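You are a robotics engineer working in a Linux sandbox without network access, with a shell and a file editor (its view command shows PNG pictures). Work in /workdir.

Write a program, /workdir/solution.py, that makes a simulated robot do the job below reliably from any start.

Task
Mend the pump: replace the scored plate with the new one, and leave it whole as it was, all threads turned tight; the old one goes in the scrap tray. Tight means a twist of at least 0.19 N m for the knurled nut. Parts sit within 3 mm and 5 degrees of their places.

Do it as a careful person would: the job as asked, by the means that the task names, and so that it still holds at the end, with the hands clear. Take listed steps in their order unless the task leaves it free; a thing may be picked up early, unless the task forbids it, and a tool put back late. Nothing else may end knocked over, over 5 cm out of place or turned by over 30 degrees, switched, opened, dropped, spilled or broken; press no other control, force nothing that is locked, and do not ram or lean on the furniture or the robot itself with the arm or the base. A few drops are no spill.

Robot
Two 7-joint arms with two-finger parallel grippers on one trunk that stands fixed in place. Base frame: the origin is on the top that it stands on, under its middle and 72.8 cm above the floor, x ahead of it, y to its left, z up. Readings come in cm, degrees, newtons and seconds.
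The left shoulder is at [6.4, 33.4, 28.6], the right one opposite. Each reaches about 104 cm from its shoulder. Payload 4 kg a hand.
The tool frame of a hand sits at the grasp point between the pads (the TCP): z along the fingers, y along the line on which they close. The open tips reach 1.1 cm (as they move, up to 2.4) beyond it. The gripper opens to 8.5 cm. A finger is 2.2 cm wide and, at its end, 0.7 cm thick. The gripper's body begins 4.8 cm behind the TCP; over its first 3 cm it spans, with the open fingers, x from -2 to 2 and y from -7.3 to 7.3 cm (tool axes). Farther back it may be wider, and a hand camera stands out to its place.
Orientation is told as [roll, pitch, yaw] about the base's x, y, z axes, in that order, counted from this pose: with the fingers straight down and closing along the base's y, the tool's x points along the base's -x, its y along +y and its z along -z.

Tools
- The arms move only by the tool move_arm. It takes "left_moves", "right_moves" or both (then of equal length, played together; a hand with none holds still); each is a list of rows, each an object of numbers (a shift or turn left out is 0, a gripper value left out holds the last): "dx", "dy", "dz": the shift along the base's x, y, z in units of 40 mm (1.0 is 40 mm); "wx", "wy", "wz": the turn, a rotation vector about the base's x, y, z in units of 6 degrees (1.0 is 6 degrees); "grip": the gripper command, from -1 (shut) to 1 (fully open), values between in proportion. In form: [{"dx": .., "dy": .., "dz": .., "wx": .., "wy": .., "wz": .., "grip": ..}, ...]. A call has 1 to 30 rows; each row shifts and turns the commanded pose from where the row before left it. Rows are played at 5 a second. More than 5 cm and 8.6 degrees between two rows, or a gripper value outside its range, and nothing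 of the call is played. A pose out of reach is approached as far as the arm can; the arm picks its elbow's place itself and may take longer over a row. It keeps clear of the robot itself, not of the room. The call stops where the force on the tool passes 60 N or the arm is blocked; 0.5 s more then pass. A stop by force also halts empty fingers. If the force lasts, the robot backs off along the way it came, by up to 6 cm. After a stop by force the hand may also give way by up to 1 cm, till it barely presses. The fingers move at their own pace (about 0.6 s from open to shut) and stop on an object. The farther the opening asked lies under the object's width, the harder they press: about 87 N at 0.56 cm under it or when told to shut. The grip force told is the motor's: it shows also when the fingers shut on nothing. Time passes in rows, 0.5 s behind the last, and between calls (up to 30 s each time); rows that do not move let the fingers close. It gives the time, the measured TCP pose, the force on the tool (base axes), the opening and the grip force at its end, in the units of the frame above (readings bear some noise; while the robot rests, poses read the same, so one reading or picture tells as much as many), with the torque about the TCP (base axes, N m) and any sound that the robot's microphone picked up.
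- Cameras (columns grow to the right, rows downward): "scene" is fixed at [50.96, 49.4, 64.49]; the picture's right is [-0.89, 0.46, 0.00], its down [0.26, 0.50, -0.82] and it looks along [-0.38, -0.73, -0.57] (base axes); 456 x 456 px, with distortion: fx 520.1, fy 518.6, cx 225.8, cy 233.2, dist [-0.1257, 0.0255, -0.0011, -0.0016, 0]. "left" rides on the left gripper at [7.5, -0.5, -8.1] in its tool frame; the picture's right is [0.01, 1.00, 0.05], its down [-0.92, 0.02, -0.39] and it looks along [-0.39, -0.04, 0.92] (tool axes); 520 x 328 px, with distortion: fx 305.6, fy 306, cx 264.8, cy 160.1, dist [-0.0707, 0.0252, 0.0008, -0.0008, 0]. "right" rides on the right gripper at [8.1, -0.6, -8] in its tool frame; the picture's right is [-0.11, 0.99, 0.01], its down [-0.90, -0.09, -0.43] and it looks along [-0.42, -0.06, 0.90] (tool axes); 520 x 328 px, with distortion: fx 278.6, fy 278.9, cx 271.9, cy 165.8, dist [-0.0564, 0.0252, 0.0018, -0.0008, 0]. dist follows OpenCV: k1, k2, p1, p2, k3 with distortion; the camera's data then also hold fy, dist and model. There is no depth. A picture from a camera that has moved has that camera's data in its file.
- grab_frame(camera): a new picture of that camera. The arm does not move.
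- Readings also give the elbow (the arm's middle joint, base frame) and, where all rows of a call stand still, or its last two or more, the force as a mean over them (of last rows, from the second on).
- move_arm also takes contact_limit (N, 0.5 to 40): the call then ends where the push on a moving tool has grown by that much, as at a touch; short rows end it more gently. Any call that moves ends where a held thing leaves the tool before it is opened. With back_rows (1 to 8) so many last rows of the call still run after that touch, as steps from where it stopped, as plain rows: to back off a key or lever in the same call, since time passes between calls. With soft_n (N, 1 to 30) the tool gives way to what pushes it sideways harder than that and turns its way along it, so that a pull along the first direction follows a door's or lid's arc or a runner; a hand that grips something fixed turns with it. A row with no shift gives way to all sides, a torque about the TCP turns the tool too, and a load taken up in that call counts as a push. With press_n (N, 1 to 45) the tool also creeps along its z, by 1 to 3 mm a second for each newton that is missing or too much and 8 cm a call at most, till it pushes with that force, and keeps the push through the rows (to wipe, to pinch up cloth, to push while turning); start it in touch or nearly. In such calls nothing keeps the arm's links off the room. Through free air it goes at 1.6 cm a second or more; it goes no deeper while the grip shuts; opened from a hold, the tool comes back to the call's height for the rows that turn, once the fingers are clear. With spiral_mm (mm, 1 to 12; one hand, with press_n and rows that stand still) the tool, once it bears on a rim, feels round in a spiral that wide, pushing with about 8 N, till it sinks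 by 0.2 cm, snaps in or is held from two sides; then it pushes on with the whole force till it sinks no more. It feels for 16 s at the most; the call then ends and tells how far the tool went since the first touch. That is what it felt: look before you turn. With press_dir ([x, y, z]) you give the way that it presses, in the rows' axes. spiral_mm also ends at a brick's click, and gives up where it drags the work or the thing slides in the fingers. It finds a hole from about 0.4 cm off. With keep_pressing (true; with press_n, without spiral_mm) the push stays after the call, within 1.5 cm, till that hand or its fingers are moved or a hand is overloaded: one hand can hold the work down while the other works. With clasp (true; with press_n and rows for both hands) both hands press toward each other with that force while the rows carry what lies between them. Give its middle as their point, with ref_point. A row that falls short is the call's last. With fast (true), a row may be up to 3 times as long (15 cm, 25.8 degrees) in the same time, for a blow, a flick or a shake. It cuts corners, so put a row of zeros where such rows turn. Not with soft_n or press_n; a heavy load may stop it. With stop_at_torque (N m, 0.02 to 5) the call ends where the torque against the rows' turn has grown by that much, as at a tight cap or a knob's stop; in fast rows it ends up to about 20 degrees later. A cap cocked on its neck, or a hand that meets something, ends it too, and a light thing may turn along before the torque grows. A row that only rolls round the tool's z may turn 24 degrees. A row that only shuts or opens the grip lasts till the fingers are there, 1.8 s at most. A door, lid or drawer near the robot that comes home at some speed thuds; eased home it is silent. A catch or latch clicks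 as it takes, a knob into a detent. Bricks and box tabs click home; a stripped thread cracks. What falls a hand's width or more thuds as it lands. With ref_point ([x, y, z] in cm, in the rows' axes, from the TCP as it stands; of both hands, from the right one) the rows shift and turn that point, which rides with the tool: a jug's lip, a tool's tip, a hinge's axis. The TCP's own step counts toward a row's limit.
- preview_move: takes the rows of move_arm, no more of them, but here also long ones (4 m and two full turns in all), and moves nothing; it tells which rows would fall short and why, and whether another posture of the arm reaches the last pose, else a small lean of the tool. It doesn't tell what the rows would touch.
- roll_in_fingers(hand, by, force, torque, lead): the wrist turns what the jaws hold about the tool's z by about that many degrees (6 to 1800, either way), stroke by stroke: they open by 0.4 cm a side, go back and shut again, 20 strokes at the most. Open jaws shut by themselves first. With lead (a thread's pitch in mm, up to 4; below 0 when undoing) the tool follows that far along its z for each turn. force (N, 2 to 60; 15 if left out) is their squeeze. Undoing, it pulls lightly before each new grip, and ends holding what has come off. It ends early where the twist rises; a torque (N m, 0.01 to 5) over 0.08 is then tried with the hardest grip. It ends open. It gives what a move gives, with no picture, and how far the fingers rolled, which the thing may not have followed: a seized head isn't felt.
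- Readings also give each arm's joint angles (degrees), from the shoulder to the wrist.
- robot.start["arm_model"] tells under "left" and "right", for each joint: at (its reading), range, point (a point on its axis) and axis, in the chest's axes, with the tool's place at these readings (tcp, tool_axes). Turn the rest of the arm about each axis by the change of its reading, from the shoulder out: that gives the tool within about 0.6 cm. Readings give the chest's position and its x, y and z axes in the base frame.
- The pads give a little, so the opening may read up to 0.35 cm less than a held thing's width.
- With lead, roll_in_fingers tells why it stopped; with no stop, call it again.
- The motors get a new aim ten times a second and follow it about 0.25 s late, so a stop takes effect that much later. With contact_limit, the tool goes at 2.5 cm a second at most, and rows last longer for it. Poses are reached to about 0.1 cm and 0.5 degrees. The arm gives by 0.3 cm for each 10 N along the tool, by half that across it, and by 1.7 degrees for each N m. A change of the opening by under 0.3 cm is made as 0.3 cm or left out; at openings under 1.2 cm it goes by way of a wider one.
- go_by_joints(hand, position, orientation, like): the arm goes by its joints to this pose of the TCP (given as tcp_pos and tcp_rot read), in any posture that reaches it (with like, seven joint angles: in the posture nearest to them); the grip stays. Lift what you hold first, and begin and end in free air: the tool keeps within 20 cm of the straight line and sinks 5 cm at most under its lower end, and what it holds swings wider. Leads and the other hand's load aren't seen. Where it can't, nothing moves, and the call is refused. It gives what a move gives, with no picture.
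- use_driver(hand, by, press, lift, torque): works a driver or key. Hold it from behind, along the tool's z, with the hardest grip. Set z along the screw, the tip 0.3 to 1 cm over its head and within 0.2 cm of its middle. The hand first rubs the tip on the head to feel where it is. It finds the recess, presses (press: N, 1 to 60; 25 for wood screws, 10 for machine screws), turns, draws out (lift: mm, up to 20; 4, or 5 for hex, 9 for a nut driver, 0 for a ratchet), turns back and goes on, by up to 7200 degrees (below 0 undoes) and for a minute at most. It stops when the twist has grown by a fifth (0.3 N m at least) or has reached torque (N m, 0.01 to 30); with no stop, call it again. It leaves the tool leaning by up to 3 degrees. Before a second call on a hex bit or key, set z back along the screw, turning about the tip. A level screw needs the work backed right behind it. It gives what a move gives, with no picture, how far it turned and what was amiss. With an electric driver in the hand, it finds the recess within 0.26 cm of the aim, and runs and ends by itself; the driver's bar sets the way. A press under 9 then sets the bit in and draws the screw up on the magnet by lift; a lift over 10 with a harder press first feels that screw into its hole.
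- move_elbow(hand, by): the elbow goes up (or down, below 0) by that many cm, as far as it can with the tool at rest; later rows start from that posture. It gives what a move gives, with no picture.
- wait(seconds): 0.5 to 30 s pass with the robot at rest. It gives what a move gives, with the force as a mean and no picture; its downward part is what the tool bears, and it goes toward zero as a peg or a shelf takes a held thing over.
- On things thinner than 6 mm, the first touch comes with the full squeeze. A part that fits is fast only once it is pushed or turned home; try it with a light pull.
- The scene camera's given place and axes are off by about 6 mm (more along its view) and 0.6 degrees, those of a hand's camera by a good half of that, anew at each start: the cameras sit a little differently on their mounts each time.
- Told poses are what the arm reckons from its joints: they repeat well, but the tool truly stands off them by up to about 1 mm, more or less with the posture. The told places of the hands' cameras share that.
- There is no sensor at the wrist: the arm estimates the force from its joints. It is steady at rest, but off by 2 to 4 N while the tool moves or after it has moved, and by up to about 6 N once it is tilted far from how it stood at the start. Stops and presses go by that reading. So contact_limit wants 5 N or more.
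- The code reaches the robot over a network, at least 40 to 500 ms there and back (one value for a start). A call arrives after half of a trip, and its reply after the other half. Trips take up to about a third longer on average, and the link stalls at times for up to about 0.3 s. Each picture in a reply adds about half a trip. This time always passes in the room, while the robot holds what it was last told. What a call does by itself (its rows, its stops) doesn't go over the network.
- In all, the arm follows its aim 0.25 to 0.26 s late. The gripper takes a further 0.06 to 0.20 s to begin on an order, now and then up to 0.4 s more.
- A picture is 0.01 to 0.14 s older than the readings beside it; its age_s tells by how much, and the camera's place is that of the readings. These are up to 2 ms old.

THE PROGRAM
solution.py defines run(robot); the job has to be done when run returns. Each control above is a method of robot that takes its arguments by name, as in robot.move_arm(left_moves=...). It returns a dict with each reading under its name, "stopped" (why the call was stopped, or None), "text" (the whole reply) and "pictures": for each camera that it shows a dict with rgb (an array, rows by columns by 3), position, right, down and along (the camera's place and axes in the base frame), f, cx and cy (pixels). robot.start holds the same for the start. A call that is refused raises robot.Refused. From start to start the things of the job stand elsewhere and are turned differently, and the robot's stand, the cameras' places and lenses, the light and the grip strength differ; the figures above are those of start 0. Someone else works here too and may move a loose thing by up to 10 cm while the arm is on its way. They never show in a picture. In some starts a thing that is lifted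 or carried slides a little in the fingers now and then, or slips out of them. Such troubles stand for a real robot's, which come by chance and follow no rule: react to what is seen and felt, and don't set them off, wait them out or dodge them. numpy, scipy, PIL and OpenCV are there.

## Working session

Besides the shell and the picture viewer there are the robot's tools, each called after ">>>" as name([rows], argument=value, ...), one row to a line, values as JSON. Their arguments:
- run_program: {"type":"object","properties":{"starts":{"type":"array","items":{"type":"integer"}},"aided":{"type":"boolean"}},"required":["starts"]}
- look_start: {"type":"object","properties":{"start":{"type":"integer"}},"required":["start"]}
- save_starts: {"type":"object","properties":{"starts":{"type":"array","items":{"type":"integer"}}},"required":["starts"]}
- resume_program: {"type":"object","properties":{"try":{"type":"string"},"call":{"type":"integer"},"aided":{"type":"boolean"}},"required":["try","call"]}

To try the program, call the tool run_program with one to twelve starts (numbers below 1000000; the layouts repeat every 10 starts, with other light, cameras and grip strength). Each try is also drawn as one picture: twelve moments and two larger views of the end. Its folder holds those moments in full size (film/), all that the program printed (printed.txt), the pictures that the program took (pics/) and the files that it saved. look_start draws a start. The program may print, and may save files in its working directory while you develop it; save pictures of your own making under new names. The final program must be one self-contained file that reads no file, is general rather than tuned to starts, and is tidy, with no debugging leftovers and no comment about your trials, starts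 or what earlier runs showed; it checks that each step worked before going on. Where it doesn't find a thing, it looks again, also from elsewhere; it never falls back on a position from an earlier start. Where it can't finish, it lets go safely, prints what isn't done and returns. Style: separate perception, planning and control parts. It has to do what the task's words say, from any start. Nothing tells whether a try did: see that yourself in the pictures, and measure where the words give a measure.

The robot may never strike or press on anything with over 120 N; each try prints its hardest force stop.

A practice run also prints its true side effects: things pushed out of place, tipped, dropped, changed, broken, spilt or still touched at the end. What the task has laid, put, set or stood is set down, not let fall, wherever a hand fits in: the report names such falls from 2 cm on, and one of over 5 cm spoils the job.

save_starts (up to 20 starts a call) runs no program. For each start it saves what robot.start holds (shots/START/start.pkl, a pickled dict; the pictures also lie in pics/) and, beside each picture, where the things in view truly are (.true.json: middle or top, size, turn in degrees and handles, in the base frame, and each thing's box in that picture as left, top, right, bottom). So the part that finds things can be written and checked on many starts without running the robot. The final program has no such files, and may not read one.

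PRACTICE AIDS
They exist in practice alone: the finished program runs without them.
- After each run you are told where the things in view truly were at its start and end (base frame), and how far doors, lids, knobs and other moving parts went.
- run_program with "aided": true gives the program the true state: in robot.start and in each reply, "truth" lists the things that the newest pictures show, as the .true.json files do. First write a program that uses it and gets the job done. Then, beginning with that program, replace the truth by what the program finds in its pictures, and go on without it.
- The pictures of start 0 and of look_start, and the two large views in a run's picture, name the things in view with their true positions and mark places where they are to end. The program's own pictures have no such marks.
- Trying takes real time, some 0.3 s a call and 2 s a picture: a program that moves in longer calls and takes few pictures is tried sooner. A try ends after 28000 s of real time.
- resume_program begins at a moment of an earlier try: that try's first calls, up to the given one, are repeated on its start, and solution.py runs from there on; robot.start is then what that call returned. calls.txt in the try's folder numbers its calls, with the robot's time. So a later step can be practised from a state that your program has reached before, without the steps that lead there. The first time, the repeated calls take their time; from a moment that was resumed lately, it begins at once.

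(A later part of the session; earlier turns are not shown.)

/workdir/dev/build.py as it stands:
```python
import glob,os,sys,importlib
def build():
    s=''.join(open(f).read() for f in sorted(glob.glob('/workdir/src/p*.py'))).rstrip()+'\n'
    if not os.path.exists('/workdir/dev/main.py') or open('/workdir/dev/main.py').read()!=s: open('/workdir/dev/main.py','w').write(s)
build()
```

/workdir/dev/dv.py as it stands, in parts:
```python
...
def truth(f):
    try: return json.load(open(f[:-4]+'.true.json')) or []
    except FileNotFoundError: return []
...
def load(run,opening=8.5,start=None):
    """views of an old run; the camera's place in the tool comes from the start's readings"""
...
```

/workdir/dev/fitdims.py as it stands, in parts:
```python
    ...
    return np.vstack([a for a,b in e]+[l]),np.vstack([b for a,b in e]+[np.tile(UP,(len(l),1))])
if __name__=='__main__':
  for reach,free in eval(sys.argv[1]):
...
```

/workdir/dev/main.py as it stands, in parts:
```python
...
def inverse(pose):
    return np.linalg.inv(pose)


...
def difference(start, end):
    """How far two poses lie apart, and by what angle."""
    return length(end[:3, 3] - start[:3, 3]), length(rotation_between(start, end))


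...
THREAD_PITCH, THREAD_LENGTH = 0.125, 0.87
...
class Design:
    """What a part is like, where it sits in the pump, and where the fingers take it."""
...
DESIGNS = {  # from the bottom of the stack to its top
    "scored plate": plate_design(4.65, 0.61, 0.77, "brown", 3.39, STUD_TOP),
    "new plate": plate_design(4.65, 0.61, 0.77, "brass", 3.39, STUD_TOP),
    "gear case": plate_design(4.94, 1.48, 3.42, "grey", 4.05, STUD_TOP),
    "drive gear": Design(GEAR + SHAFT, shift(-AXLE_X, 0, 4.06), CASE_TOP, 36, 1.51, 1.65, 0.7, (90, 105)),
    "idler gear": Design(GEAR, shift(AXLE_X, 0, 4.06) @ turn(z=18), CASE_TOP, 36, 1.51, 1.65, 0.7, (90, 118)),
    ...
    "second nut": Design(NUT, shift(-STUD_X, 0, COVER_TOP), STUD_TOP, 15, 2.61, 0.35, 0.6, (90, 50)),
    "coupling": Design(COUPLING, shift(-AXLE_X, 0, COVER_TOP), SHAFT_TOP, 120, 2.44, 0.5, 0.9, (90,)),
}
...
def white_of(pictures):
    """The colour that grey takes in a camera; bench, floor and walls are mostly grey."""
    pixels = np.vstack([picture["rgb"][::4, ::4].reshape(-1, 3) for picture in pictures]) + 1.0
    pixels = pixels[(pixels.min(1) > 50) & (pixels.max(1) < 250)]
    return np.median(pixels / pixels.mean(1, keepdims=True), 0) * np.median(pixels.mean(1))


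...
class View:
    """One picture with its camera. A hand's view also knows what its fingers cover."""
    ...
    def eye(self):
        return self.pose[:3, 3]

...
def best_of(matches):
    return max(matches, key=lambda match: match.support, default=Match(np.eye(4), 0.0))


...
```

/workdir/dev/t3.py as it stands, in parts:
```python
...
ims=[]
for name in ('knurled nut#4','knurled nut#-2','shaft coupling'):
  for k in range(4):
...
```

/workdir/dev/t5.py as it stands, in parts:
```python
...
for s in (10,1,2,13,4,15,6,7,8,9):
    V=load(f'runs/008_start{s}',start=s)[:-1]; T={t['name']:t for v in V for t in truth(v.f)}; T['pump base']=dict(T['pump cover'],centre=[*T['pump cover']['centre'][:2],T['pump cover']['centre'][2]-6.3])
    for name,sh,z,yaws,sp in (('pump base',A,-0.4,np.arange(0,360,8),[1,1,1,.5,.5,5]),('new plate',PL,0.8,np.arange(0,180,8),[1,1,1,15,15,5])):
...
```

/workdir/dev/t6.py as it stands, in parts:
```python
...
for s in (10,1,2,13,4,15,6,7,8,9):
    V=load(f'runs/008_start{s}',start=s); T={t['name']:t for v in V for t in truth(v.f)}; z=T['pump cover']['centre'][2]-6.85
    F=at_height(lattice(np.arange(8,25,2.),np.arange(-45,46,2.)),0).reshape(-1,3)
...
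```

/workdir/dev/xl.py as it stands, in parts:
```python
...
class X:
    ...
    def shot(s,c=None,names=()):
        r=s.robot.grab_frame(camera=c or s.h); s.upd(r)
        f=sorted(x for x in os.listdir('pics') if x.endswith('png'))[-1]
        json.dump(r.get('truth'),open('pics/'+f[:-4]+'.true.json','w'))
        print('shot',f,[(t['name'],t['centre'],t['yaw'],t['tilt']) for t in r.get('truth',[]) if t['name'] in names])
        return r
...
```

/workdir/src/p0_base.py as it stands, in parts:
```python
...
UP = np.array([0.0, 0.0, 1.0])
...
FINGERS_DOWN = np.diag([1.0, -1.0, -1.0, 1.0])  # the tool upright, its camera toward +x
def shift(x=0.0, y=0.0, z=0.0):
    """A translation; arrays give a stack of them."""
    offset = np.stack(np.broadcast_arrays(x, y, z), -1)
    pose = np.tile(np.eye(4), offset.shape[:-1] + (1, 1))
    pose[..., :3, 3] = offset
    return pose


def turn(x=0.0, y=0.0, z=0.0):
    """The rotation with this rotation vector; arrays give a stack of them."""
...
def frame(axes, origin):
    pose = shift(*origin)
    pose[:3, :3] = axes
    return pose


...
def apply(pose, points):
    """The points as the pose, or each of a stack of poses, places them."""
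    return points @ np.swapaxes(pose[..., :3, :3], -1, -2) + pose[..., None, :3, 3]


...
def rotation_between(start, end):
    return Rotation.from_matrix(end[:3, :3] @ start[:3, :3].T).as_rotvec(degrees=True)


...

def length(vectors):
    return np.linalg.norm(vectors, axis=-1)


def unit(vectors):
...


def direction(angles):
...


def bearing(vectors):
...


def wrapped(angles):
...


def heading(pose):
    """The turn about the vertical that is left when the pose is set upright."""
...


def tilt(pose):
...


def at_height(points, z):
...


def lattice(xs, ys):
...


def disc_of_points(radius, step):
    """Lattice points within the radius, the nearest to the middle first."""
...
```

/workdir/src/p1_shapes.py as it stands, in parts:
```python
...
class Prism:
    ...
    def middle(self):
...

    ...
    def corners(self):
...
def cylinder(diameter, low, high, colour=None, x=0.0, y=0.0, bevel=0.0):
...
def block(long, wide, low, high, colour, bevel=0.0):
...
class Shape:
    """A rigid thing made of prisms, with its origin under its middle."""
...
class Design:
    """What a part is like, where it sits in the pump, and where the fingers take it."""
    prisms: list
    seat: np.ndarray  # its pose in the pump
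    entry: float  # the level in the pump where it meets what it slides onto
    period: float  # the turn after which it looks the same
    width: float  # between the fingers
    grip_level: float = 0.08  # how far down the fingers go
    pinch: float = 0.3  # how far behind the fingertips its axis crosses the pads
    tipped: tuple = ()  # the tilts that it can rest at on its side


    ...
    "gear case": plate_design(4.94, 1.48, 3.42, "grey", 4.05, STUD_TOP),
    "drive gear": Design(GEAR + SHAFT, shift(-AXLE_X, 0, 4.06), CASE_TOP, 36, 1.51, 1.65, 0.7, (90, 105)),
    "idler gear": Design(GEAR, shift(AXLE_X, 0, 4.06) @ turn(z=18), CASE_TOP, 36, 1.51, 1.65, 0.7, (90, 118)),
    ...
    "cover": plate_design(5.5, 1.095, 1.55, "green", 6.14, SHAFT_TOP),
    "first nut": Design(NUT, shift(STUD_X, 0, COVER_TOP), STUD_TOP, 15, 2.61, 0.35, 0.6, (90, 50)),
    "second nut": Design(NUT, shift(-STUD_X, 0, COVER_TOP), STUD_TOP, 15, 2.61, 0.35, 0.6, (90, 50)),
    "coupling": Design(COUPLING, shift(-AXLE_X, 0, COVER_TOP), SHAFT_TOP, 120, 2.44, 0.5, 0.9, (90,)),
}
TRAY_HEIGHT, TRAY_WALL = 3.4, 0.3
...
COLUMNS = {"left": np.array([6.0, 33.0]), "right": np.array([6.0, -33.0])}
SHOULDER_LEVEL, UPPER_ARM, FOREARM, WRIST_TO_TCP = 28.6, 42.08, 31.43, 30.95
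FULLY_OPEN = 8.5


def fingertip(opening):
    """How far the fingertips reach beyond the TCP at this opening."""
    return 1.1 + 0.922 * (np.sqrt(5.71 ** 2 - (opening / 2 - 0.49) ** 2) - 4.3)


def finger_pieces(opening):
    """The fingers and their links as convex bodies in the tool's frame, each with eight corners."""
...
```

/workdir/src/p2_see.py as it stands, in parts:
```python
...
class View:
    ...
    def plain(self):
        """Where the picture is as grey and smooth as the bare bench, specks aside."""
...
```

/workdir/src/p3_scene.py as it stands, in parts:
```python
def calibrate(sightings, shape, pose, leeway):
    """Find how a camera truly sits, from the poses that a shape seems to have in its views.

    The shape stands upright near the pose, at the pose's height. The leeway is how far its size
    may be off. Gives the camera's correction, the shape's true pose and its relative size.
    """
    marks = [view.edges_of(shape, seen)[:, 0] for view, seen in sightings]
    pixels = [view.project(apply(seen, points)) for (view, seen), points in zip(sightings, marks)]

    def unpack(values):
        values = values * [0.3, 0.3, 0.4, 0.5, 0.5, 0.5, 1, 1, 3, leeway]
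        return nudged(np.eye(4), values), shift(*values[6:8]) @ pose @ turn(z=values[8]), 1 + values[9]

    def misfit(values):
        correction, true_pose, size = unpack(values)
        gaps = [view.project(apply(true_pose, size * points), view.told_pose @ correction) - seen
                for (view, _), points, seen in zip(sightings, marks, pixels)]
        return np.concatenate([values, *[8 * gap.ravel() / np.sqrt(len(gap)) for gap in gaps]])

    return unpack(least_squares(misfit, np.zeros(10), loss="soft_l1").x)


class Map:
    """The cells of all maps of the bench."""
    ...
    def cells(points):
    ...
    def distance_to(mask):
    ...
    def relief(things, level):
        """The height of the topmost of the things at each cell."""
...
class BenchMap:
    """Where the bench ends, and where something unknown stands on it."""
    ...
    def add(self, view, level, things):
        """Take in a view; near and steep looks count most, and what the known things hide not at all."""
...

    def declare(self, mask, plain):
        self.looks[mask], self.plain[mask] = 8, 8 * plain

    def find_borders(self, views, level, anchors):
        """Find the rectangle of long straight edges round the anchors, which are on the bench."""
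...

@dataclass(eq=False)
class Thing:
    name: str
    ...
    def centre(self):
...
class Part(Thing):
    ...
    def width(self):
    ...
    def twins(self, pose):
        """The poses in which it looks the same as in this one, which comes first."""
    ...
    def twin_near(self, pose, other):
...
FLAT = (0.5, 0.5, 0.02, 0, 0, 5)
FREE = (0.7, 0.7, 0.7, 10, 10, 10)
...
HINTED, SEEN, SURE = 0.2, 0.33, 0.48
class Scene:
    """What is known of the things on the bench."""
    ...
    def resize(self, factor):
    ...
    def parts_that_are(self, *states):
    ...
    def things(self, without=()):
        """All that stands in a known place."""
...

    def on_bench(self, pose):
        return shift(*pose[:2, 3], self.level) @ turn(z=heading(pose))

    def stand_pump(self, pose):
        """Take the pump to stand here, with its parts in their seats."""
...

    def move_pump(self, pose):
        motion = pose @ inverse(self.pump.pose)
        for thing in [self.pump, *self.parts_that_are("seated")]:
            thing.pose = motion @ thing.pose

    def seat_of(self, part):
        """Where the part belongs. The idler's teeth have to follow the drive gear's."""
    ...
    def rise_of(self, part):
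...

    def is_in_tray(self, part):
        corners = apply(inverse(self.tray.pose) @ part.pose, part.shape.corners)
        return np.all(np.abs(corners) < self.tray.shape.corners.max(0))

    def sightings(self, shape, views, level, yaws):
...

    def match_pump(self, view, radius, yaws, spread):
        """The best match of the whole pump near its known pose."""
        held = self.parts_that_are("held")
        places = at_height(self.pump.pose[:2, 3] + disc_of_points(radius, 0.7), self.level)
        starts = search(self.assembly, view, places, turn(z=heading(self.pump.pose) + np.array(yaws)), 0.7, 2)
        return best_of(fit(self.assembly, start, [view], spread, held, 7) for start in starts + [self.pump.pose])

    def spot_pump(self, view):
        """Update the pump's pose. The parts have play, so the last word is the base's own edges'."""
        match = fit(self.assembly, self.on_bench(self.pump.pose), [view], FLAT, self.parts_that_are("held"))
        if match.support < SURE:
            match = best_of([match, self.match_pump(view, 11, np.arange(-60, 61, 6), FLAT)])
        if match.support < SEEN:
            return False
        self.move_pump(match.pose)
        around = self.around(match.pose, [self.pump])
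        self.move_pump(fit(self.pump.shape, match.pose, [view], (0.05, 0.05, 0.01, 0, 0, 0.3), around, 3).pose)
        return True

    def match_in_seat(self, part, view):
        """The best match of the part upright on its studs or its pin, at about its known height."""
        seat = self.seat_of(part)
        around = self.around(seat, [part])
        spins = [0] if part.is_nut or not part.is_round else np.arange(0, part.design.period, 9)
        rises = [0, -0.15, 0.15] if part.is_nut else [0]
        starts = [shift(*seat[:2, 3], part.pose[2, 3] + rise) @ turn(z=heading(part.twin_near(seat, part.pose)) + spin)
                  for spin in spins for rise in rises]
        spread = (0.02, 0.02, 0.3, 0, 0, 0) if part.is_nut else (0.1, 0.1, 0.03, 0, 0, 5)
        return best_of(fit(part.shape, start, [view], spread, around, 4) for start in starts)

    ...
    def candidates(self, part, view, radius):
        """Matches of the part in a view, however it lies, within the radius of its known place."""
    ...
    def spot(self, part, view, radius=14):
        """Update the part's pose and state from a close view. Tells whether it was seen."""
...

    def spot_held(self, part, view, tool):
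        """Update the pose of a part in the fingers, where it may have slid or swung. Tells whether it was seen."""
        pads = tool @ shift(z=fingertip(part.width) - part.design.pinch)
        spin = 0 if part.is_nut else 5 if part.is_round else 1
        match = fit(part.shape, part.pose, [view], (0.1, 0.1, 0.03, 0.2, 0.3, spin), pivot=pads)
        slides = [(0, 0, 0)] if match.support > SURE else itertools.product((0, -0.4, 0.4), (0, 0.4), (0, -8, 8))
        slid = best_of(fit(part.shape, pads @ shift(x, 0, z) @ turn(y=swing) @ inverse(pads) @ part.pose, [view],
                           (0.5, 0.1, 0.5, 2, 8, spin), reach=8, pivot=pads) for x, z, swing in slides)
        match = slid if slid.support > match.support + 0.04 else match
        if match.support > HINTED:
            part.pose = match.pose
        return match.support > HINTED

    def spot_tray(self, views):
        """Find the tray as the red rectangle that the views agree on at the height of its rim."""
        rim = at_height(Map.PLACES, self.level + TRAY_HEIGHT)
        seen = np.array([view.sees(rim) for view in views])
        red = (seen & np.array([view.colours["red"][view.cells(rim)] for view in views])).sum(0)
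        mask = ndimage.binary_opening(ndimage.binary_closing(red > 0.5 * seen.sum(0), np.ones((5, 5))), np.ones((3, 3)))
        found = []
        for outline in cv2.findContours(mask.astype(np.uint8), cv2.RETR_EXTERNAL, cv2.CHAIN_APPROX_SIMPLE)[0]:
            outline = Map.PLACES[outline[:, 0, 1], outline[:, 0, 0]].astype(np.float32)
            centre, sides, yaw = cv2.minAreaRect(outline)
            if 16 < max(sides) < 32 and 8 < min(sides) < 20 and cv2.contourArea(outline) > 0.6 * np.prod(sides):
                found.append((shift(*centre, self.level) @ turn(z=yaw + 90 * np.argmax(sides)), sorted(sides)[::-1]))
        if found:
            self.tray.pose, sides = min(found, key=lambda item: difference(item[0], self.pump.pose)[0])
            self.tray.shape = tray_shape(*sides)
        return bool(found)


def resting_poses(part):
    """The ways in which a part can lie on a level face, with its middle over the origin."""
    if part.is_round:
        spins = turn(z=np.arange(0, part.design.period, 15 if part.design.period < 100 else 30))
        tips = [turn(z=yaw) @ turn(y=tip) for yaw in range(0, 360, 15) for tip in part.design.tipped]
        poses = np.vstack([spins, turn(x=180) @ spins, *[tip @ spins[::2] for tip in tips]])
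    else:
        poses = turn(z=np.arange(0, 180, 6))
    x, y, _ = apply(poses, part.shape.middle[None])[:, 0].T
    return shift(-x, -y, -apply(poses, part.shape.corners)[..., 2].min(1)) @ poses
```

```bash
cd /workdir; cat > src/p4_plan.py <<'EOF'
# ======================================================================================
# Planning
# ======================================================================================
# Costs are weighed against each other as cm of travel; what can't be done costs infinitely much.

def ramp(value, easy, limit):
    """A cost that is nil up to the easy value, grows toward the limit, and is infinite past it."""
    share = (value - easy) / (limit - easy)
    return np.where(share > 1, np.inf, 20 * np.maximum(share, 0) ** 2)


def wrist_of(hand, tools):
    """The wrist's place from the shoulder."""
    return tools[..., :3, 3] - WRIST_TO_TCP * tools[..., :3, 2] - at_height(COLUMNS[hand], SHOULDER_LEVEL)


def twist_of(hand, tools):
    """The way that the hand's camera faces, from the way that the arm points."""
    return wrapped(heading(tools @ FINGERS_DOWN) - bearing(wrist_of(hand, tools)))


def posture_cost(hand, tools):
    """How near the arm comes to its limits, and to the other column, with its elbow up."""
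    wrist = wrist_of(hand, tools)
    span, outward = length(wrist), unit(wrist[..., :2])
    kink = np.arccos(np.clip((FOREARM ** 2 + span ** 2 - UPPER_ARM ** 2) / (2 * FOREARM * span), -1, 1))
    slope = np.arcsin(wrist[..., 2] / span) - kink
    forearm = at_height(outward * np.cos(slope)[..., None], np.sin(slope))
    bend = np.degrees(np.arccos(np.clip((forearm * tools[..., :3, 2]).sum(-1), -1, 1)))
    other = sum(COLUMNS.values()) - 2 * COLUMNS[hand]
    gap = length(other - outward * np.clip(outward @ other, 0, length(wrist[..., :2]))[..., None])
    lean = tilt(tools @ FINGERS_DOWN)
    return (ramp(span, 29, 25.5) + ramp(span, 69.5, 72.3) + ramp(bend, 100, 114) + ramp(gap, 14, 10.5)
            + ramp(np.abs(twist_of(hand, tools)) + lean / 2, 135, 165) + ramp(np.abs(bearing(wrist)), 140, 170)
            + ramp(lean, 45, 62) + 0.3 * lean)


def finger_points(opening):
    """Points on the ends of the fingers, in the tool's frame."""
    inner, tip = opening / 2, fingertip(opening)
    profile = [(inner, tip), (inner + 0.7, tip), (inner + 1.1, tip - 1.9), (inner + 1.55, tip - 2.9),
               (inner + 2.0, tip - 3.8), (inner + 2.6, tip - 4.4), (inner + 3.1, tip - 5.0)]
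    return np.array([(x, side * y, z) for x in np.linspace(-1.1, 1.1, 4) for side in (-1, 1) for y, z in profile])


HAND_POINTS = np.vstack([  # the gripper's body, the camera, and the wrist
    at_height(lattice([-2.0, 2.0], np.linspace(-7.3, 7.3, 9)), -4.8).reshape(-1, 3),
    at_height(lattice(np.linspace(4.5, 10.3, 4), [-2.0, 0.0, 2.0]), -6.8).reshape(-1, 3),
    *[at_height(4.8 * direction(np.arange(0, 360, 45)), z) for z in (-9.0, -17.0, -26.0, -35.0)],
])


def widened(layer, radius):
    size = 2 * round(radius / Map.STEP) + 1
    return cv2.dilate(layer, cv2.getStructuringElement(cv2.MORPH_ELLIPSE, (size, size)))


def headroom(layer, poses, points):
    """The least height of the points over the layer of a map, at each of the poses."""
    placed = apply(poses, points)
    return (placed[..., 2] - layer[Map.cells(placed)]).min(-1)


class Terrain:
    """What the tool has to keep clear of: the known things, and as much as unknown clutter could rise."""

    def __init__(self, scene, without=(), ghosts=()):
        bench = scene.bench
        self.known = Map.relief([*scene.things(without), *ghosts, ROBOT], scene.level)
        self.near = widened(self.known, 0.8)
        depth = Map.distance_to(~bench.cluttered)
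        self.clutter = scene.level + (depth > 0) * np.minimum(1.5 + 1.8 * depth, 28)
        self.feared = widened(np.maximum(self.known, self.clutter), 1.2)
        self.room = Map.distance_to(~bench.free | (self.known > scene.level + 0.1))
        self.inland = Map.distance_to(~bench.inside) - Map.distance_to(bench.inside)

    def cost(self, hand, tools, openings):
        """The cost of having the tool at each of these poses, with its fingers going between the openings."""
        costs = np.array(posture_cost(hand, tools))
        usable = np.isfinite(costs)
        fingers = np.vstack([finger_points(opening) for opening in openings])
        costs[usable] += (ramp(headroom(self.known, tools[usable], fingers), -0.1, -0.35)
                          + ramp(headroom(self.near, tools[usable], HAND_POINTS), 1.2, 0.3)
                          + 4 * np.maximum(-headroom(self.clutter, tools[usable], HAND_POINTS), 0))
        return costs

    def opening_at(self, tool, width):
        """How wide the fingers can stand at this pose, round something of this width."""
        roomy = widened(self.known, Map.STEP)
        gaps = [gap for gap in (1.6, 2.4) if headroom(roomy, tool, finger_points(width + gap)) > -0.1]
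        return min(width + max(gaps, default=0.9), FULLY_OPEN)

    def above(self, tools, opening, load):
        """The tool's poses, raised where the hand or its load would not pass safely."""
        points = np.vstack([finger_points(opening), HAND_POINTS, load])
        return shift(z=np.maximum(1.5 - headroom(self.feared, tools, points), 0)) @ tools

    def route(self, hand, start, goal, opening, load):
        """The tool's way to a goal: round the arm's own column, and over what stands between. A load stays low."""
        best, least = None, np.inf
        for bulge in disc_of_points(20, 6.6):
            tools = swing(hand, start, goal, bulge)
            if len(load):
                tools[1:-1, 2, 3] = 0
            heights = self.above(tools, opening, load)[:, 2, 3]
            by_robot = heights > 60
            if headroom(self.known, shift(z=40) @ tools, HAND_POINTS).min() < 0:
                continue
            heights[by_robot] = max(start[2, 3], goal[2, 3], *heights[~by_robot]) + 2
            tools[:, 2, 3] = ndimage.maximum_filter1d(ndimage.grey_closing(heights, 9), 3)
            way = np.vstack([[start], tools, [goal]])
            cost = (length(np.diff(way[:, :3, 3], axis=0)).sum() + 3 * by_robot.sum()
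                    + posture_cost(hand, tools[2:-2]).max(initial=0)
                    + 0.1 * np.maximum(8 - self.inland[Map.cells(tools[:, :3, 3])], 0).sum())
            if cost < least:
                best, least = way, cost
        return best


def swing(hand, start, goal, bulge):
    """Close poses from the start to the goal as the arm's joints would pass them, but for a sideways bulge."""
    ends = np.array([start, goal])
    wrists, twists = wrist_of(hand, ends)[:, :2], twist_of(hand, ends)
    azimuths = bearing(wrists)
    leans = turn(z=-azimuths) @ ends @ FINGERS_DOWN @ turn(z=-twists)
    values = np.column_stack([length(wrists), azimuths, twists, ends[:, 2, 3],
                              Rotation.from_matrix(leans[:, :3, :3]).as_rotvec(degrees=True)])
    count = 3 + int(np.abs(values[1] - values[0]) @ [1, 1, 0.15, 0, 0.3, 0.3, 0] + 2 * length(bulge))
    radius, azimuth, twist, height, *lean = np.linspace(*values, count).T
    tools = turn(z=azimuth) @ turn(*lean) @ turn(z=twist) @ FINGERS_DOWN
    wrists = COLUMNS[hand] + radius[:, None] * direction(azimuth) + np.outer(np.sin(np.linspace(0, np.pi, count)), bulge)
    tools[:, :3, 3] = at_height(wrists + WRIST_TO_TCP * tools[:, :2, 2], height)
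    return tools


def grasps_of(part):
    """The ways to take the part, and their costs. The hand can lean about the line on which it closes."""
    design = part.design
    if part.is_round:
        level_spin = bearing(part.pose[2, :2]) if tilt(part.pose) > 5 else 0
        choices = level_spin + np.arange(0, 360, 15), [*range(-75, 76, 15), 90, -90, 135, -135], [0]
    else:
        choices = [0, 180], np.arange(-40, 41, 5), [0, 2, -2, 4, -4]
    spin, lean, along = np.array(list(itertools.product(*choices)), float).T
    sine, cosine = np.abs(np.sin(np.radians(lean))), np.cos(np.radians(lean))
    level = design.grip_level * part.scale + design.pinch * np.abs(cosine) + 1.1 * sine
    if part.is_round:
        level = np.minimum(level, design.grip_top * part.scale - 0.45)
    grasps = (shift(along, 0, level) @ turn(z=spin) @ turn(y=lean) @ FINGERS_DOWN
              @ shift(z=design.pinch - fingertip(part.width)))
    return grasps, 0.7 * np.abs(lean) + 3 * along ** 2


@dataclass
class Move:
    """One carry of a part: by which hand, held how, and to where."""
    cost: float
    hand: str = None
    grasp: np.ndarray = None
    goal: np.ndarray = None
    place: str = None  # "seat", "tray" or "bench"


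def cheapest(moves):
    return min(moves, key=lambda move: move.cost, default=Move(np.inf))


class Planner:
    """Chooses hands, grasps, viewpoints and places on the bench."""
    CHANGE_OF_HANDS, CHANGE_OF_GRASP, TURNED_ROUND = 25, 70, 120

    def __init__(self, scene):
        self.scene = scene
        self.reserved = {}  # room on the bench that is kept for a part
        self.refused = []  # poses that an arm turned out not to reach

    def costs(self, terrain, hand, tools, openings):
        costs = terrain.cost(hand, tools, openings)
        for other, pose in self.refused:
            alike = (length(tools[..., :3, 3] - pose[:3, 3]) < 3) & (length((tools - pose)[..., :3, 0]) < 0.1)
            costs = costs + 40 * alike * (other == hand)
        return costs

    def holding_costs(self, terrain, hand, part, tools):
        return self.costs(terrain, hand, tools, (part.width + 0.9,))

    def viewpoint(self, hand, tool, mount, target, distance, facing=None):
        """The cost and the tool's pose of a look at the target, if possible with the camera on a given side."""
        facings = np.arange(0, 360, 15.0)
        leans = turn(*disc_of_points(38, 12.5).T)
        attitudes = (leans[:, None] @ turn(z=facings) @ FINGERS_DOWN).reshape(-1, 4, 4)
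        terrain, options = Terrain(self.scene), []
        wanted = heading(tool @ FINGERS_DOWN) if facing is None else facing
        for farther in (0, 5, 12):
            aimed_at = apply(attitudes @ mount, UP[None] * (distance + farther))[:, 0]
            tools = shift(*(target - aimed_at).T) @ attitudes
            raised = terrain.above(tools, FULLY_OPEN, NO_LOAD)[:, 2, 3] - tools[:, 2, 3]
            costs = (self.costs(terrain, hand, tools, (FULLY_OPEN,)) + 2 * farther + 6 * raised
                     + (0.04 if facing is None else 0.3) * np.abs(wrapped(heading(tools @ FINGERS_DOWN) - wanted)))
            options.append((costs.min(), tools[costs.argmin()]))
        return min(options, key=lambda option: option[0])

    def goals(self, part, place):
        """The poses that the part may end in, in its seat or in the tray, and their costs."""
        if place == "seat":
            poses = part.twins(self.scene.seat_of(part))
            return poses, self.TURNED_ROUND * (np.arange(len(poses)) > 0) * (not part.is_nut)
        tray = self.scene.tray
        x, y, yaw, half_turn = np.array(list(itertools.product(range(-2, 3), (-0.5, 0, 0.5), (-6, 0, 6), (0, 180)))).T
        poses = shift(x, y, TRAY_WALL) @ turn(z=yaw + half_turn)
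        leeway = (tray.shape.corners.max(0) - np.abs(apply(poses, part.shape.corners)))[..., :2].min((1, 2))
        return tray.pose @ poses, ramp(leeway, 2.5, 1.0) + np.abs(x) + 4 * np.abs(y) + 0.5 * np.abs(yaw)

    def berths(self, part, terrain, near):
        """Poses on the free bench for the part, and their costs. One that is upside down is laid on its side first."""
        attitudes = turn(z=np.arange(0, 360, 30 if part.is_round else 15) + heading(part.pose))
        if tilt(part.pose) > 140 and part.is_round:
            attitudes = standing(part.shape, attitudes @ turn(y=part.design.tipped[0]))
        places = Map.PLACES[::5, ::5][terrain.room[::5, ::5] > 3]
        costs = 0.5 * sum(length(places - point[:2]) for point in near)
        costs = costs + np.maximum(12 - terrain.inland[Map.cells(places)], 0)
        poses = shift(*places.T, self.scene.level)[:, None] @ attitudes
        room = terrain.room[Map.cells(apply(poses, part.shape.hull))].min(-1)
        costs = (costs[:, None] + ramp(room, 5, 1.5)).ravel()
        usable = np.argsort(costs)[:np.isfinite(costs).sum()]
        return poses.reshape(-1, 4, 4)[usable], costs[usable]

    def move(self, part, place, hand_in_use, grasp=None):
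        """The next carry that brings the part toward a place; by way of the bench, if one grasp won't do.

        A part that is already held comes with its grasp.
        """
        ghosts = [ghost for other, ghost in self.reserved.items() if other is not part]
        terrain = Terrain(self.scene, [part])
        grasps, grasp_costs = grasps_of(part)
        if grasp is None:
            departures = {hand: shortlist(grasps, grasp_costs + self.CHANGE_OF_HANDS * (hand != hand_in_use)
                                          + self.holding_costs(terrain, hand, part, part.pose @ grasps))
                          for hand in COLUMNS}
        else:
            departures = {hand_in_use: (grasp[None], np.zeros(1))}
        best, arrivals, near = Move(np.inf), None, [part.centre]
        if place != "bench" and tilt(part.pose) < 40:
            goals, goal_costs = shortlist(*self.goals(part, place), 90)
            best = cheapest(self.carries(terrain, part, departures, goals, goal_costs, place))
            arrivals = {hand: shortlist(grasps, grasp_costs + self.CHANGE_OF_GRASP + (
                self.holding_costs(terrain, hand, part, goals[:, None] @ grasps) + goal_costs[:, None]).min(0))
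                for hand in COLUMNS}
            near.append(goals[0, :3, 3])
        for kept_free in (ghosts, []):
            if best.cost > (self.CHANGE_OF_GRASP if kept_free is ghosts else 1000):
                berths = self.berths(part, Terrain(self.scene, [part], kept_free), near)
                best = cheapest([best, self.by_bench(terrain, part, departures, *berths, arrivals)])
        return best

    def carries(self, terrain, part, departures, goals, goal_costs, place):
        """The best carry to each of the goals."""
        moves = [[Move(np.inf)] for _ in goals]
        for hand, (grasps, grasp_costs) in departures.items():
            costs = self.holding_costs(terrain, hand, part, goals[:, None] @ grasps) + grasp_costs + goal_costs[:, None]
            for options, goal, row in zip(moves, goals, costs):
                options.append(Move(row.min(), hand, grasps[row.argmin()], goal, place))
        return [cheapest(options) for options in moves]

    def by_bench(self, terrain, part, departures, berths, berth_costs, arrivals):
        """The best carry to a berth from where one of the arrivals, if any are given, can take the part on."""
        best = Move(np.inf)
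        unavoidable = sum(min(costs[0] for _, costs in leg.values()) for leg in (departures, arrivals) if leg)
        for first in range(0, len(berths), 200):
            goals, costs = berths[first:first + 200], berth_costs[first:first + 200]
            if costs[0] + unavoidable >= best.cost:
                break
            if arrivals:
                costs = np.array([move.cost for move in self.carries(terrain, part, arrivals, goals, costs, "bench")])
            best = cheapest([best, *self.carries(terrain, part, departures, goals, costs, "bench")])
        return best

    def reserve(self, part, place, hand):
        """Keep room on the bench for a plate that will need it on its way, and for the fingers beside it."""
        move = self.move(part, place, hand)
        if move.place == "bench":
            outline = Shape([*part.shape.solids, block(3, part.width + 4, 0, 1, "grey")])
            self.reserved[part] = Thing(part.name, outline, move.goal)

    def strokes(self, terrain, hand, nut, pose):
        """The tool's poses along the longest turn that a hand can give a nut at this pose, anticlockwise."""
        facings = bearing(pose[:2, 3] - COLUMNS[hand]) + np.arange(-150, 151, 6)
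        height = nut.design.grip_level * nut.scale + fingertip(nut.width)
        tools = shift(*pose[:3, 3] + UP * height) @ turn(z=facings) @ FINGERS_DOWN
        runs = ndimage.label(self.holding_costs(terrain, hand, nut, tools) < 35)[0]
        tools = tools[runs == 1 + np.bincount(runs, minlength=2)[1:].argmax()]
        spare = max(len(tools) - 41, 0) // 2
        return tools[spare:spare + 41]

    def station_cost(self, terrain, hand, pose):
        """How awkward it would be for one hand to work upright on the pump at this pose."""
        cost = 0
        for part in map(self.scene.parts.get, ("first nut", "second nut", "scored plate")):
            if part.is_nut:
                tools = self.strokes(terrain, hand, part, pose @ part.seat)
                cost += ramp(len(tools), 30, 15)
            else:
                tools = pose @ part.seat @ shortlist(*grasps_of(part), 2)[0]
            lifted = shift(z=[0, 9])[:, None] @ tools
            cost += self.holding_costs(terrain, hand, part, lifted).max(0).min(initial=np.inf)
        return cost

    def station(self):
        """The hand that is to work on the pump, and where the pump should stand for it."""
        pump = self.scene.pump
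        terrain = Terrain(self.scene, [pump, *self.scene.parts_that_are("seated")])
        changes = sorted(itertools.product(disc_of_points(12, 1.5), range(-45, 46, 15)),
                         key=lambda change: 2 * length(change[0]) + 0.3 * abs(change[1]))
        best = Move(np.inf)
        for offset, yaw in changes:
            pose, effort = shift(*offset) @ pump.pose @ turn(z=yaw), 2 * length(offset) + 0.3 * abs(yaw)
            effort += 20 * (effort > 0)
            if effort >= best.cost:
                break
            option = cheapest(Move(effort + self.station_cost(terrain, hand, pose), hand, goal=pose) for hand in COLUMNS)
            if option.cost < best.cost and (not effort or self.slide(terrain, pose, option.hand).hand):
                best = option
        return best

    def slide(self, terrain, goal, hand_in_use):
        """How to slide the closed pump to a pose by its cover, if the bench is free along the way."""
        pump, cover = self.scene.pump, self.scene.parts["cover"]
        poses = between(pump.pose, goal, np.linspace(0, 1, 6))
        room = terrain.room[Map.cells(apply(poses, pump.shape.hull))].min(1)
        if room.min() < min(room[0], 2) - 0.5:
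            return Move(np.inf)
        grasps, grasp_costs = grasps_of(cover)
        options = []
        for hand in COLUMNS:
            costs = self.holding_costs(terrain, hand, cover, (poses @ cover.seat)[:, None] @ grasps).max(0) + grasp_costs
            options.append(Move(costs.min() + self.CHANGE_OF_HANDS * (hand != hand_in_use), hand,
                                grasps[costs.argmin()], goal))
        return cheapest([Move(np.inf), *options])


def shortlist(poses, costs, count=30):
    best = np.argsort(costs, kind="stable")[:max(1, min(count, np.isfinite(costs).sum()))]
    return poses[best], costs[best]


EOF
python - <<'EOF'
import re
p='/workdir/src/p0_base.py'; s=open(p).read()
s=s.replace('''def length(vectors):''','''def between(start, end, shares):
    """Poses on the straight way from one pose to another."""
    poses = turn(*np.outer(rotation_between(start, end), shares)) @ start
    poses[:, :3, 3] = start[:3, 3] + np.outer(shares, end[:3, 3] - start[:3, 3])
    return poses


def length(vectors):''')
open(p,'w').write(s)
p='/workdir/src/p1_shapes.py'; s=open(p).read()
s=s.replace('''    grip_level: float = 0.08  # how far down the fingers go
''','''    grip_level: float = 0.08  # how far down the fingers go
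    grip_top: float = 0.0  # where the cylinder ends that they hold
''')
s=s.replace("36, 1.51, 1.65, 0.7,","36, 1.51, 1.65, 3.0, 0.7,").replace("15, 2.61, 0.35, 0.6,","15, 2.61, 0.5, 1.48, 0.5,").replace("120, 2.44, 0.5, 0.9,","120, 2.44, 0.5, 2.42, 0.8,")
s=s.replace('''FULLY_OPEN = 8.5
''','''FULLY_OPEN = 8.5
NO_LOAD = np.zeros((0, 3))
TRUNK = [
    *[cylinder(diameter, 0, height, "grey", *column)
      for column in COLUMNS.values() for diameter, height in ((10.4, 150), (14.6, 2))],
    cylinder(14, 0, 11, "black"),
    *[cylinder(6, 0, 150, "black", x) for x in range(-15, 1, 3)],
]
''')
open(p,'w').write(s)
p='/workdir/src/p3_scene.py'; s=open(p).read()
s=s.replace('''    x, y, _ = apply(poses, part.shape.middle[None])[:, 0].T
    return shift(-x, -y, -apply(poses, part.shape.corners)[..., 2].min(1)) @ poses
''','''    return standing(part.shape, poses)


def standing(shape, attitudes):
    x, y, _ = apply(attitudes, shape.middle[None])[:, 0].T
    return shift(-x, -y, -apply(attitudes, shape.corners)[..., 2].min(1)) @ attitudes
''')
s=s.replace('''@dataclass(eq=False)
class Part(Thing):''','''ROBOT = Thing("robot", Shape(TRUNK), np.eye(4))


@dataclass(eq=False)
class Part(Thing):''')
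open(p,'w').write(s)
EOF
python -c "
import pickle
s=pickle.load(open('/workdir/shots/0/start.pkl','rb'))
print(s['arm_model']['left']); print({k:v for k,v in s['pictures']['left'].items() if k!='rgb'}); print(s.keys())"
```

```text
{'at': [45.38, 34.22, 4.4, 48.09, -2.55, 97.84, 137.88], 'range': [[-175.0, 175.0], [-126.0, 126.0], [-175.0, 175.0], [2.0, 145.0], [-175.0, 175.0], [-117.0, 117.0], [-175.0, 175.0]], 'point': [[6.0, 33.0, -12.83], [6.38, 33.38, 0.0], [15.15, 25.4, 17.4], [23.03, 16.51, 34.77], [37.94, 2.19, 37.55], [45.72, -4.86, 38.98], [45.68, -4.87, 22.24]], 'axis': [[0.0, 0.0, -1.0], [0.7118, 0.7023, 0.0], [0.395, -0.4003, 0.8269], [0.6652, 0.7454, 0.0431], [0.7354, -0.6641, 0.1349], [0.6703, 0.7421, -0.001], [-0.0017, 0.0002, -1.0]], 'slides': [False, False, False, False, False, False, False], 'tcp': [45.65, -4.86, 8.03], 'tool_axes': [[-1.0, -0.0005, 0.0017], [-0.0005, 1.0, 0.0002], [-0.0017, 0.0002, -1.0]]}
{'position': array([38.14, -5.37, 44.77]), 'right': array([-0.0065,  0.9988, -0.0482]), 'down': array([0.9202, 0.0249, 0.3907]), 'along': array([ 0.3914, -0.0418, -0.9193]), 'f': 305.6, 'cx': 264.8, 'cy': 160.1, 'fy': 306.0, 'dist': array([-0.0707,  0.0252,  0.0008, -0.0008,  0.    ]), 'model': 'radial', 'age_s': 0.042}
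dict_keys(['stopped', 'text', 'time', 'left_tcp_pos', 'left_tcp_rot', 'left_ft_force', 'left_moment', 'left_grip_width', 'left_gripper_force', 'left_joint angles', 'left_elbow', 'right_tcp_pos', 'right_tcp_rot', 'right_ft_force', 'right_moment', 'right_grip_width', 'right_gripper_force', 'right_joint angles', 'right_elbow', 'chest position', 'chest axes', 'pictures', 'arm_model'])
```

```bash
cd /workdir; cat > src/p5_control.py <<'EOF'
# ======================================================================================
# Control
# ======================================================================================

class Mishap(Exception):
    """A step did not work, and may be tried anew."""


READY, FOLDED = (9.5, 71.6, 98.9), (-8.0, 40.0, 60.0)  # the bends of shoulder, elbow and wrist
STILL = {"dx": 0.0}


def rows_through(poses):
    steps = [np.r_[(end - start)[:3, 3] / 4, rotation_between(start, end) / 6] for start, end in zip(poses, poses[1:])]
    return [dict(zip(("dx", "dy", "dz", "wx", "wy", "wz"), step.tolist())) for step in steps]


def paced(way, pace, turn_pace=8.0, most=None):
    """Poses along the way, one for each row. Downward it goes slowly enough for a stop by force to be gentle."""
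    legs = list(zip(way, way[1:]))
    times = np.cumsum([0] + [max(*np.divide(difference(start, end), (pace, turn_pace)), (start - end)[2, 3] / 1.2, 1e-6)
                             for start, end in legs])
    count = min(int(np.ceil(times[-1])), most or np.inf)
    marks = np.interp(np.linspace(0, times[-1], count + 1), times, np.arange(len(way)))
    return [between(*legs[int(mark)], [mark % 1])[0] for mark in marks[:-1]] + [way[-1]]


class Arm:
    """One arm with its gripper and its camera."""

    def __init__(self, robot, hand):
        self.robot, self.hand = robot, hand
        self.read(robot.start)
        self.mount = inverse(self.pose) @ View(robot.start["pictures"][hand]).pose
        self.azimuth = bearing(self.pose[:2, 3] - COLUMNS[hand])  # a direction in which it is known to have room
        self.sense = np.sign(robot.start["arm_model"][hand]["axis"][0][2])
        self.white, self.correction, self.level = None, np.eye(4), None
        self.loaded = False

    def read(self, reply):
        position, angles, self.opening, self.squeeze, moment, self.joints = (
            reply[f"{self.hand}_{name}"]
            for name in ("tcp_pos", "tcp_rot", "grip_width", "gripper_force", "moment", "joint angles"))
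        self.pose = frame(Rotation.from_euler("xyz", angles, degrees=True).as_matrix() * [-1, 1, -1], position)
        self.twist = moment[2]

    def look(self):
        picture = self.robot.grab_frame(camera=self.hand)["pictures"][self.hand]
        return View(picture, self.white, self.correction, self.pose, self.opening)

    def wait(self, seconds):
        self.read(self.robot.wait(seconds=seconds))

    def stand(self, bends, twist=0.0):
        """Go by the joints into a posture high above the bench."""
        pitches = np.cumsum(bends)
        up, out = np.array([UPPER_ARM, FOREARM, WRIST_TO_TCP]) @ direction(pitches)
        pose = (shift(*COLUMNS[self.hand], SHOULDER_LEVEL) @ turn(z=self.azimuth) @ shift(out, 0, up)
                @ turn(y=pitches[2] - 180) @ turn(z=twist) @ FINGERS_DOWN)
        angles = Rotation.from_matrix(pose[:3, :3] * [-1, 1, -1]).as_euler("xyz", degrees=True)
        like = np.array([self.sense * self.azimuth, bends[0], 0, bends[1], 0, bends[2], self.sense * twist])
        self.read(self.robot.go_by_joints(hand=self.hand, position=pose[:3, 3].tolist(), orientation=angles.tolist(),
                                          like=like.tolist()))

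    def play(self, rows, **options):
        """Play rows. Tells whether they ran to their end."""
        for first in range(0, len(rows), 30):
            reply = self.robot.move_arm(**{f"{self.hand}_moves": rows[first:first + 30]}, **options)
            self.read(reply)
            if self.loaded and (self.squeeze < 3 or "left the tool" in (reply["stopped"] or "")):
                self.loaded = False
                raise Mishap("a part slipped out of the fingers")
            if reply["stopped"]:
                return False
        return True

    def grip(self, opening):
        self.play([{"grip": float(2 * opening / FULLY_OPEN - 1)}, STILL])

    def can_follow(self, way):
        rows = rows_through(paced(way, 3.0, most=30))
        return "fall short" not in self.robot.preview_move(**{f"{self.hand}_moves": rows})["text"]

    def follow(self, way, pace, turn_pace=8.0, **options):
        return self.play(rows_through(paced(way, pace, turn_pace)) + [STILL], **options)

    def go(self, target, pace=1.2, within=0.06):
        """Go straight to a pose, and make up for what is missed."""
        for _ in range(3):
            distance, angle = difference(self.pose, target)
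            if distance < within and angle < 7 * within:
                return
            if not self.follow([self.pose, target], pace):
                raise Mishap("the arm was stopped")
        if difference(self.pose, target)[0] > within + 0.3:
            raise Mishap("the arm fell short")

    def feel_to(self, target, pace=0.3):
        """Go straight to a pose, or till something is in the way. Tells how far off it stays."""
        while True:
            before = self.pose
            arrived = self.follow([self.pose, target], pace, contact_limit=9)
            if arrived or difference(before, target)[0] - difference(self.pose, target)[0] < 0.12:
                return difference(self.pose, target)[0]

    def lift_elbow(self):
        if abs(self.joints[2]) > 35:
            self.read(self.robot.move_elbow(hand=self.hand, by=15))


class Mover:
    """Moves one hand at a time about the bench, and looks at things with it."""

    def __init__(self, robot):
        self.robot = robot
        self.arms = {hand: Arm(robot, hand) for hand in COLUMNS}
        self.arm = None  # the one in use; the other is folded out of its way
        self.held, self.grasp = None, None
        self.scene = Scene()
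        self.planner = Planner(self.scene)
        self.overviews = []
        self.pump_seen_by = None  # the arm that has seen the pump since it was last touched

    @property
    def load(self):
        return apply(inverse(self.grasp), self.held.shape.hull) if self.held else NO_LOAD

    def unfold(self, hand):
        if self.arm is not self.arms[hand]:
            if self.arm:
                self.withdraw()
                self.arm.stand(FOLDED)
            self.arm = self.arms[hand]
            self.arm.stand(READY)

    def use(self, hand):
        self.unfold(hand)
        if self.arm.level is None:
            self.calibrate()
        self.scene.level = self.arm.level

    def withdraw(self):
        place = COLUMNS[self.arm.hand] + 38 * direction(self.arm.azimuth)
        self.travel(shift(*place, 42) @ turn(z=self.arm.azimuth) @ FINGERS_DOWN)

    def above(self, tool, opening=None):
        return Terrain(self.scene).above(tool, opening or self.arm.opening, self.load, wary=False)

    def travel(self, goal, within=0.3):
        """Go to a pose in free air."""
        arm = self.arm
        way = Terrain(self.scene).route(arm.hand, arm.pose, goal, arm.opening, self.load)
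        arm.lift_elbow()
        if way is None or not arm.can_follow(way):
            self.planner.refused.append((arm.hand, goal))
            raise Mishap("the arm has no way to where it is needed")
        if not arm.follow(way, 2.0 if self.held else 3.0):
            raise Mishap("the arm was stopped")
        arm.go(goal, within=within)

    def look(self):
        if self.held:
            self.held.pose = self.arm.pose @ inverse(self.grasp)
        return self.arm.look()

    def look_at(self, target, distance, facing=None):
        arm = self.arm
        cost, tool = self.planner.viewpoint(arm.hand, arm.pose, arm.mount, self.load, target, distance, facing)
        if not np.isfinite(cost):
            raise Mishap("the arm can't get a look")
        if not self.held and arm.opening < FULLY_OPEN - 0.5:
            arm.grip(FULLY_OPEN)
        self.travel(tool)
        return self.look()

    def hand_to_see(self, target):
        def cost(arm):
            look = self.planner.viewpoint(arm.hand, arm.pose, arm.mount, NO_LOAD, target, 25)[0]
            return look + self.planner.CHANGE_OF_HANDS * (arm is not self.arm)
        return min(self.arms.values(), key=cost).hand

    def survey(self):
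        """Look all round from high up, with each hand in turn, and map the bench."""
        for arm in self.arms.values():
            arm.go(shift(z=max(38 - arm.pose[2, 3], 0)) @ arm.pose, 3.0, 1.0)
            arm.stand(READY)
            arm.stand(FOLDED)
        views = [View(self.robot.grab_frame(camera="scene")["pictures"]["scene"])]
        views[0].white = white_of(views)
        for arm in self.arms.values():
            for twist in (-135, -45, 45, 135):
                arm.stand(READY, twist)
                views.append(arm.look())
            arm.stand(FOLDED)
            arm.white = white_of(views[-4:])
            for view in views[-4:]:
                view.white = arm.white
        self.arm, self.overviews = None, views
        self.scene.map_bench(views, [])

    def calibrate(self):
        """Feel how high the bench is for this hand, and find how its camera sits by looks all round the pump."""
        arm, scene = self.arm, self.scene
        first = all(other.level is None for other in self.arms.values())
        tool = self.planner.bare_spot(arm.hand, arm.pose)
        arm.grip(3.0)
        self.travel(shift(z=2.5) @ tool)
        if arm.feel_to(shift(z=-2.5) @ tool) < 0.3:
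            raise Mishap("the bench wasn't felt")
        scene.level = arm.pose[2, 3] - fingertip(arm.opening)
        arm.go(shift(z=3) @ arm.pose, within=0.3)
        scene.move_pump(scene.on_bench(scene.pump.pose))
        sightings = []
        for side in (-140, -70, 0, 70, 140):
            facing = bearing(scene.pump.centre[:2] - COLUMNS[arm.hand]) + side
            view = self.look_at(scene.pump.centre, 21, facing)
            match = scene.match_pump(view, 3, (-5, 0, 5), FREE)
            self.overviews.append(view)
            if match.support > SEEN:
                sightings.append((view, match.pose))
        if len(sightings) >= 3:
            arm.correction, pose, size = calibrate(sightings, scene.assembly, scene.pump.pose, 0.04 * first)
            scene.resize(size)
            scene.stand_pump(pose)
        elif first:
            raise Mishap("the pump wasn't seen from enough sides")
        arm.level, self.pump_seen_by = scene.level, None

    def check_pump(self, view):
        """Make sure of the pump's pose by this view; if it doesn't show the pump, by further looks."""
        scene = self.scene
        facings = [None, *heading(scene.pump.pose) + np.array([0, 90, 180, 270])]
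        further = (self.look_at(scene.pump.centre, 28, facing) for facing in facings)
        if view and scene.spot_pump(view):
            self.pump_seen_by = self.arm
        elif any(map(scene.spot_pump, further)):
            self.pump_seen_by = self.arm
            if view:
                raise Mishap("the pump wasn't where it was expected")
        else:
            raise Mishap("the pump isn't to be seen")

    def find_pump(self):
        scene = self.scene
        hints = scene.sightings(scene.assembly, self.overviews, scene.level, np.arange(0, 360, 10))[:4]
        for pose in hints + [shift(*place, scene.level) for place in scene.bench.stations([25, 0])]:
            target = pose[:3, 3] + 4 * UP
            self.unfold(self.hand_to_see(target))
            view = self.look_at(target, 30)
            scene.stand_pump(scene.on_bench(pose))
            match = scene.match_pump(view, 14, np.arange(0, 360, 8), FREE)
            if match.support > SURE and tilt(match.pose) < 8 and abs(match.pose[2, 3]) < 5:
                scene.stand_pump(scene.on_bench(match.pose))
                scene.map_bench(self.overviews + [view], scene.things())
                return
            scene.forget_pump()
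        raise Mishap("the pump isn't to be seen")

    def find_tray(self):
        scene = self.scene
        hinted = scene.tray.pose is not None or scene.spot_tray(self.overviews)
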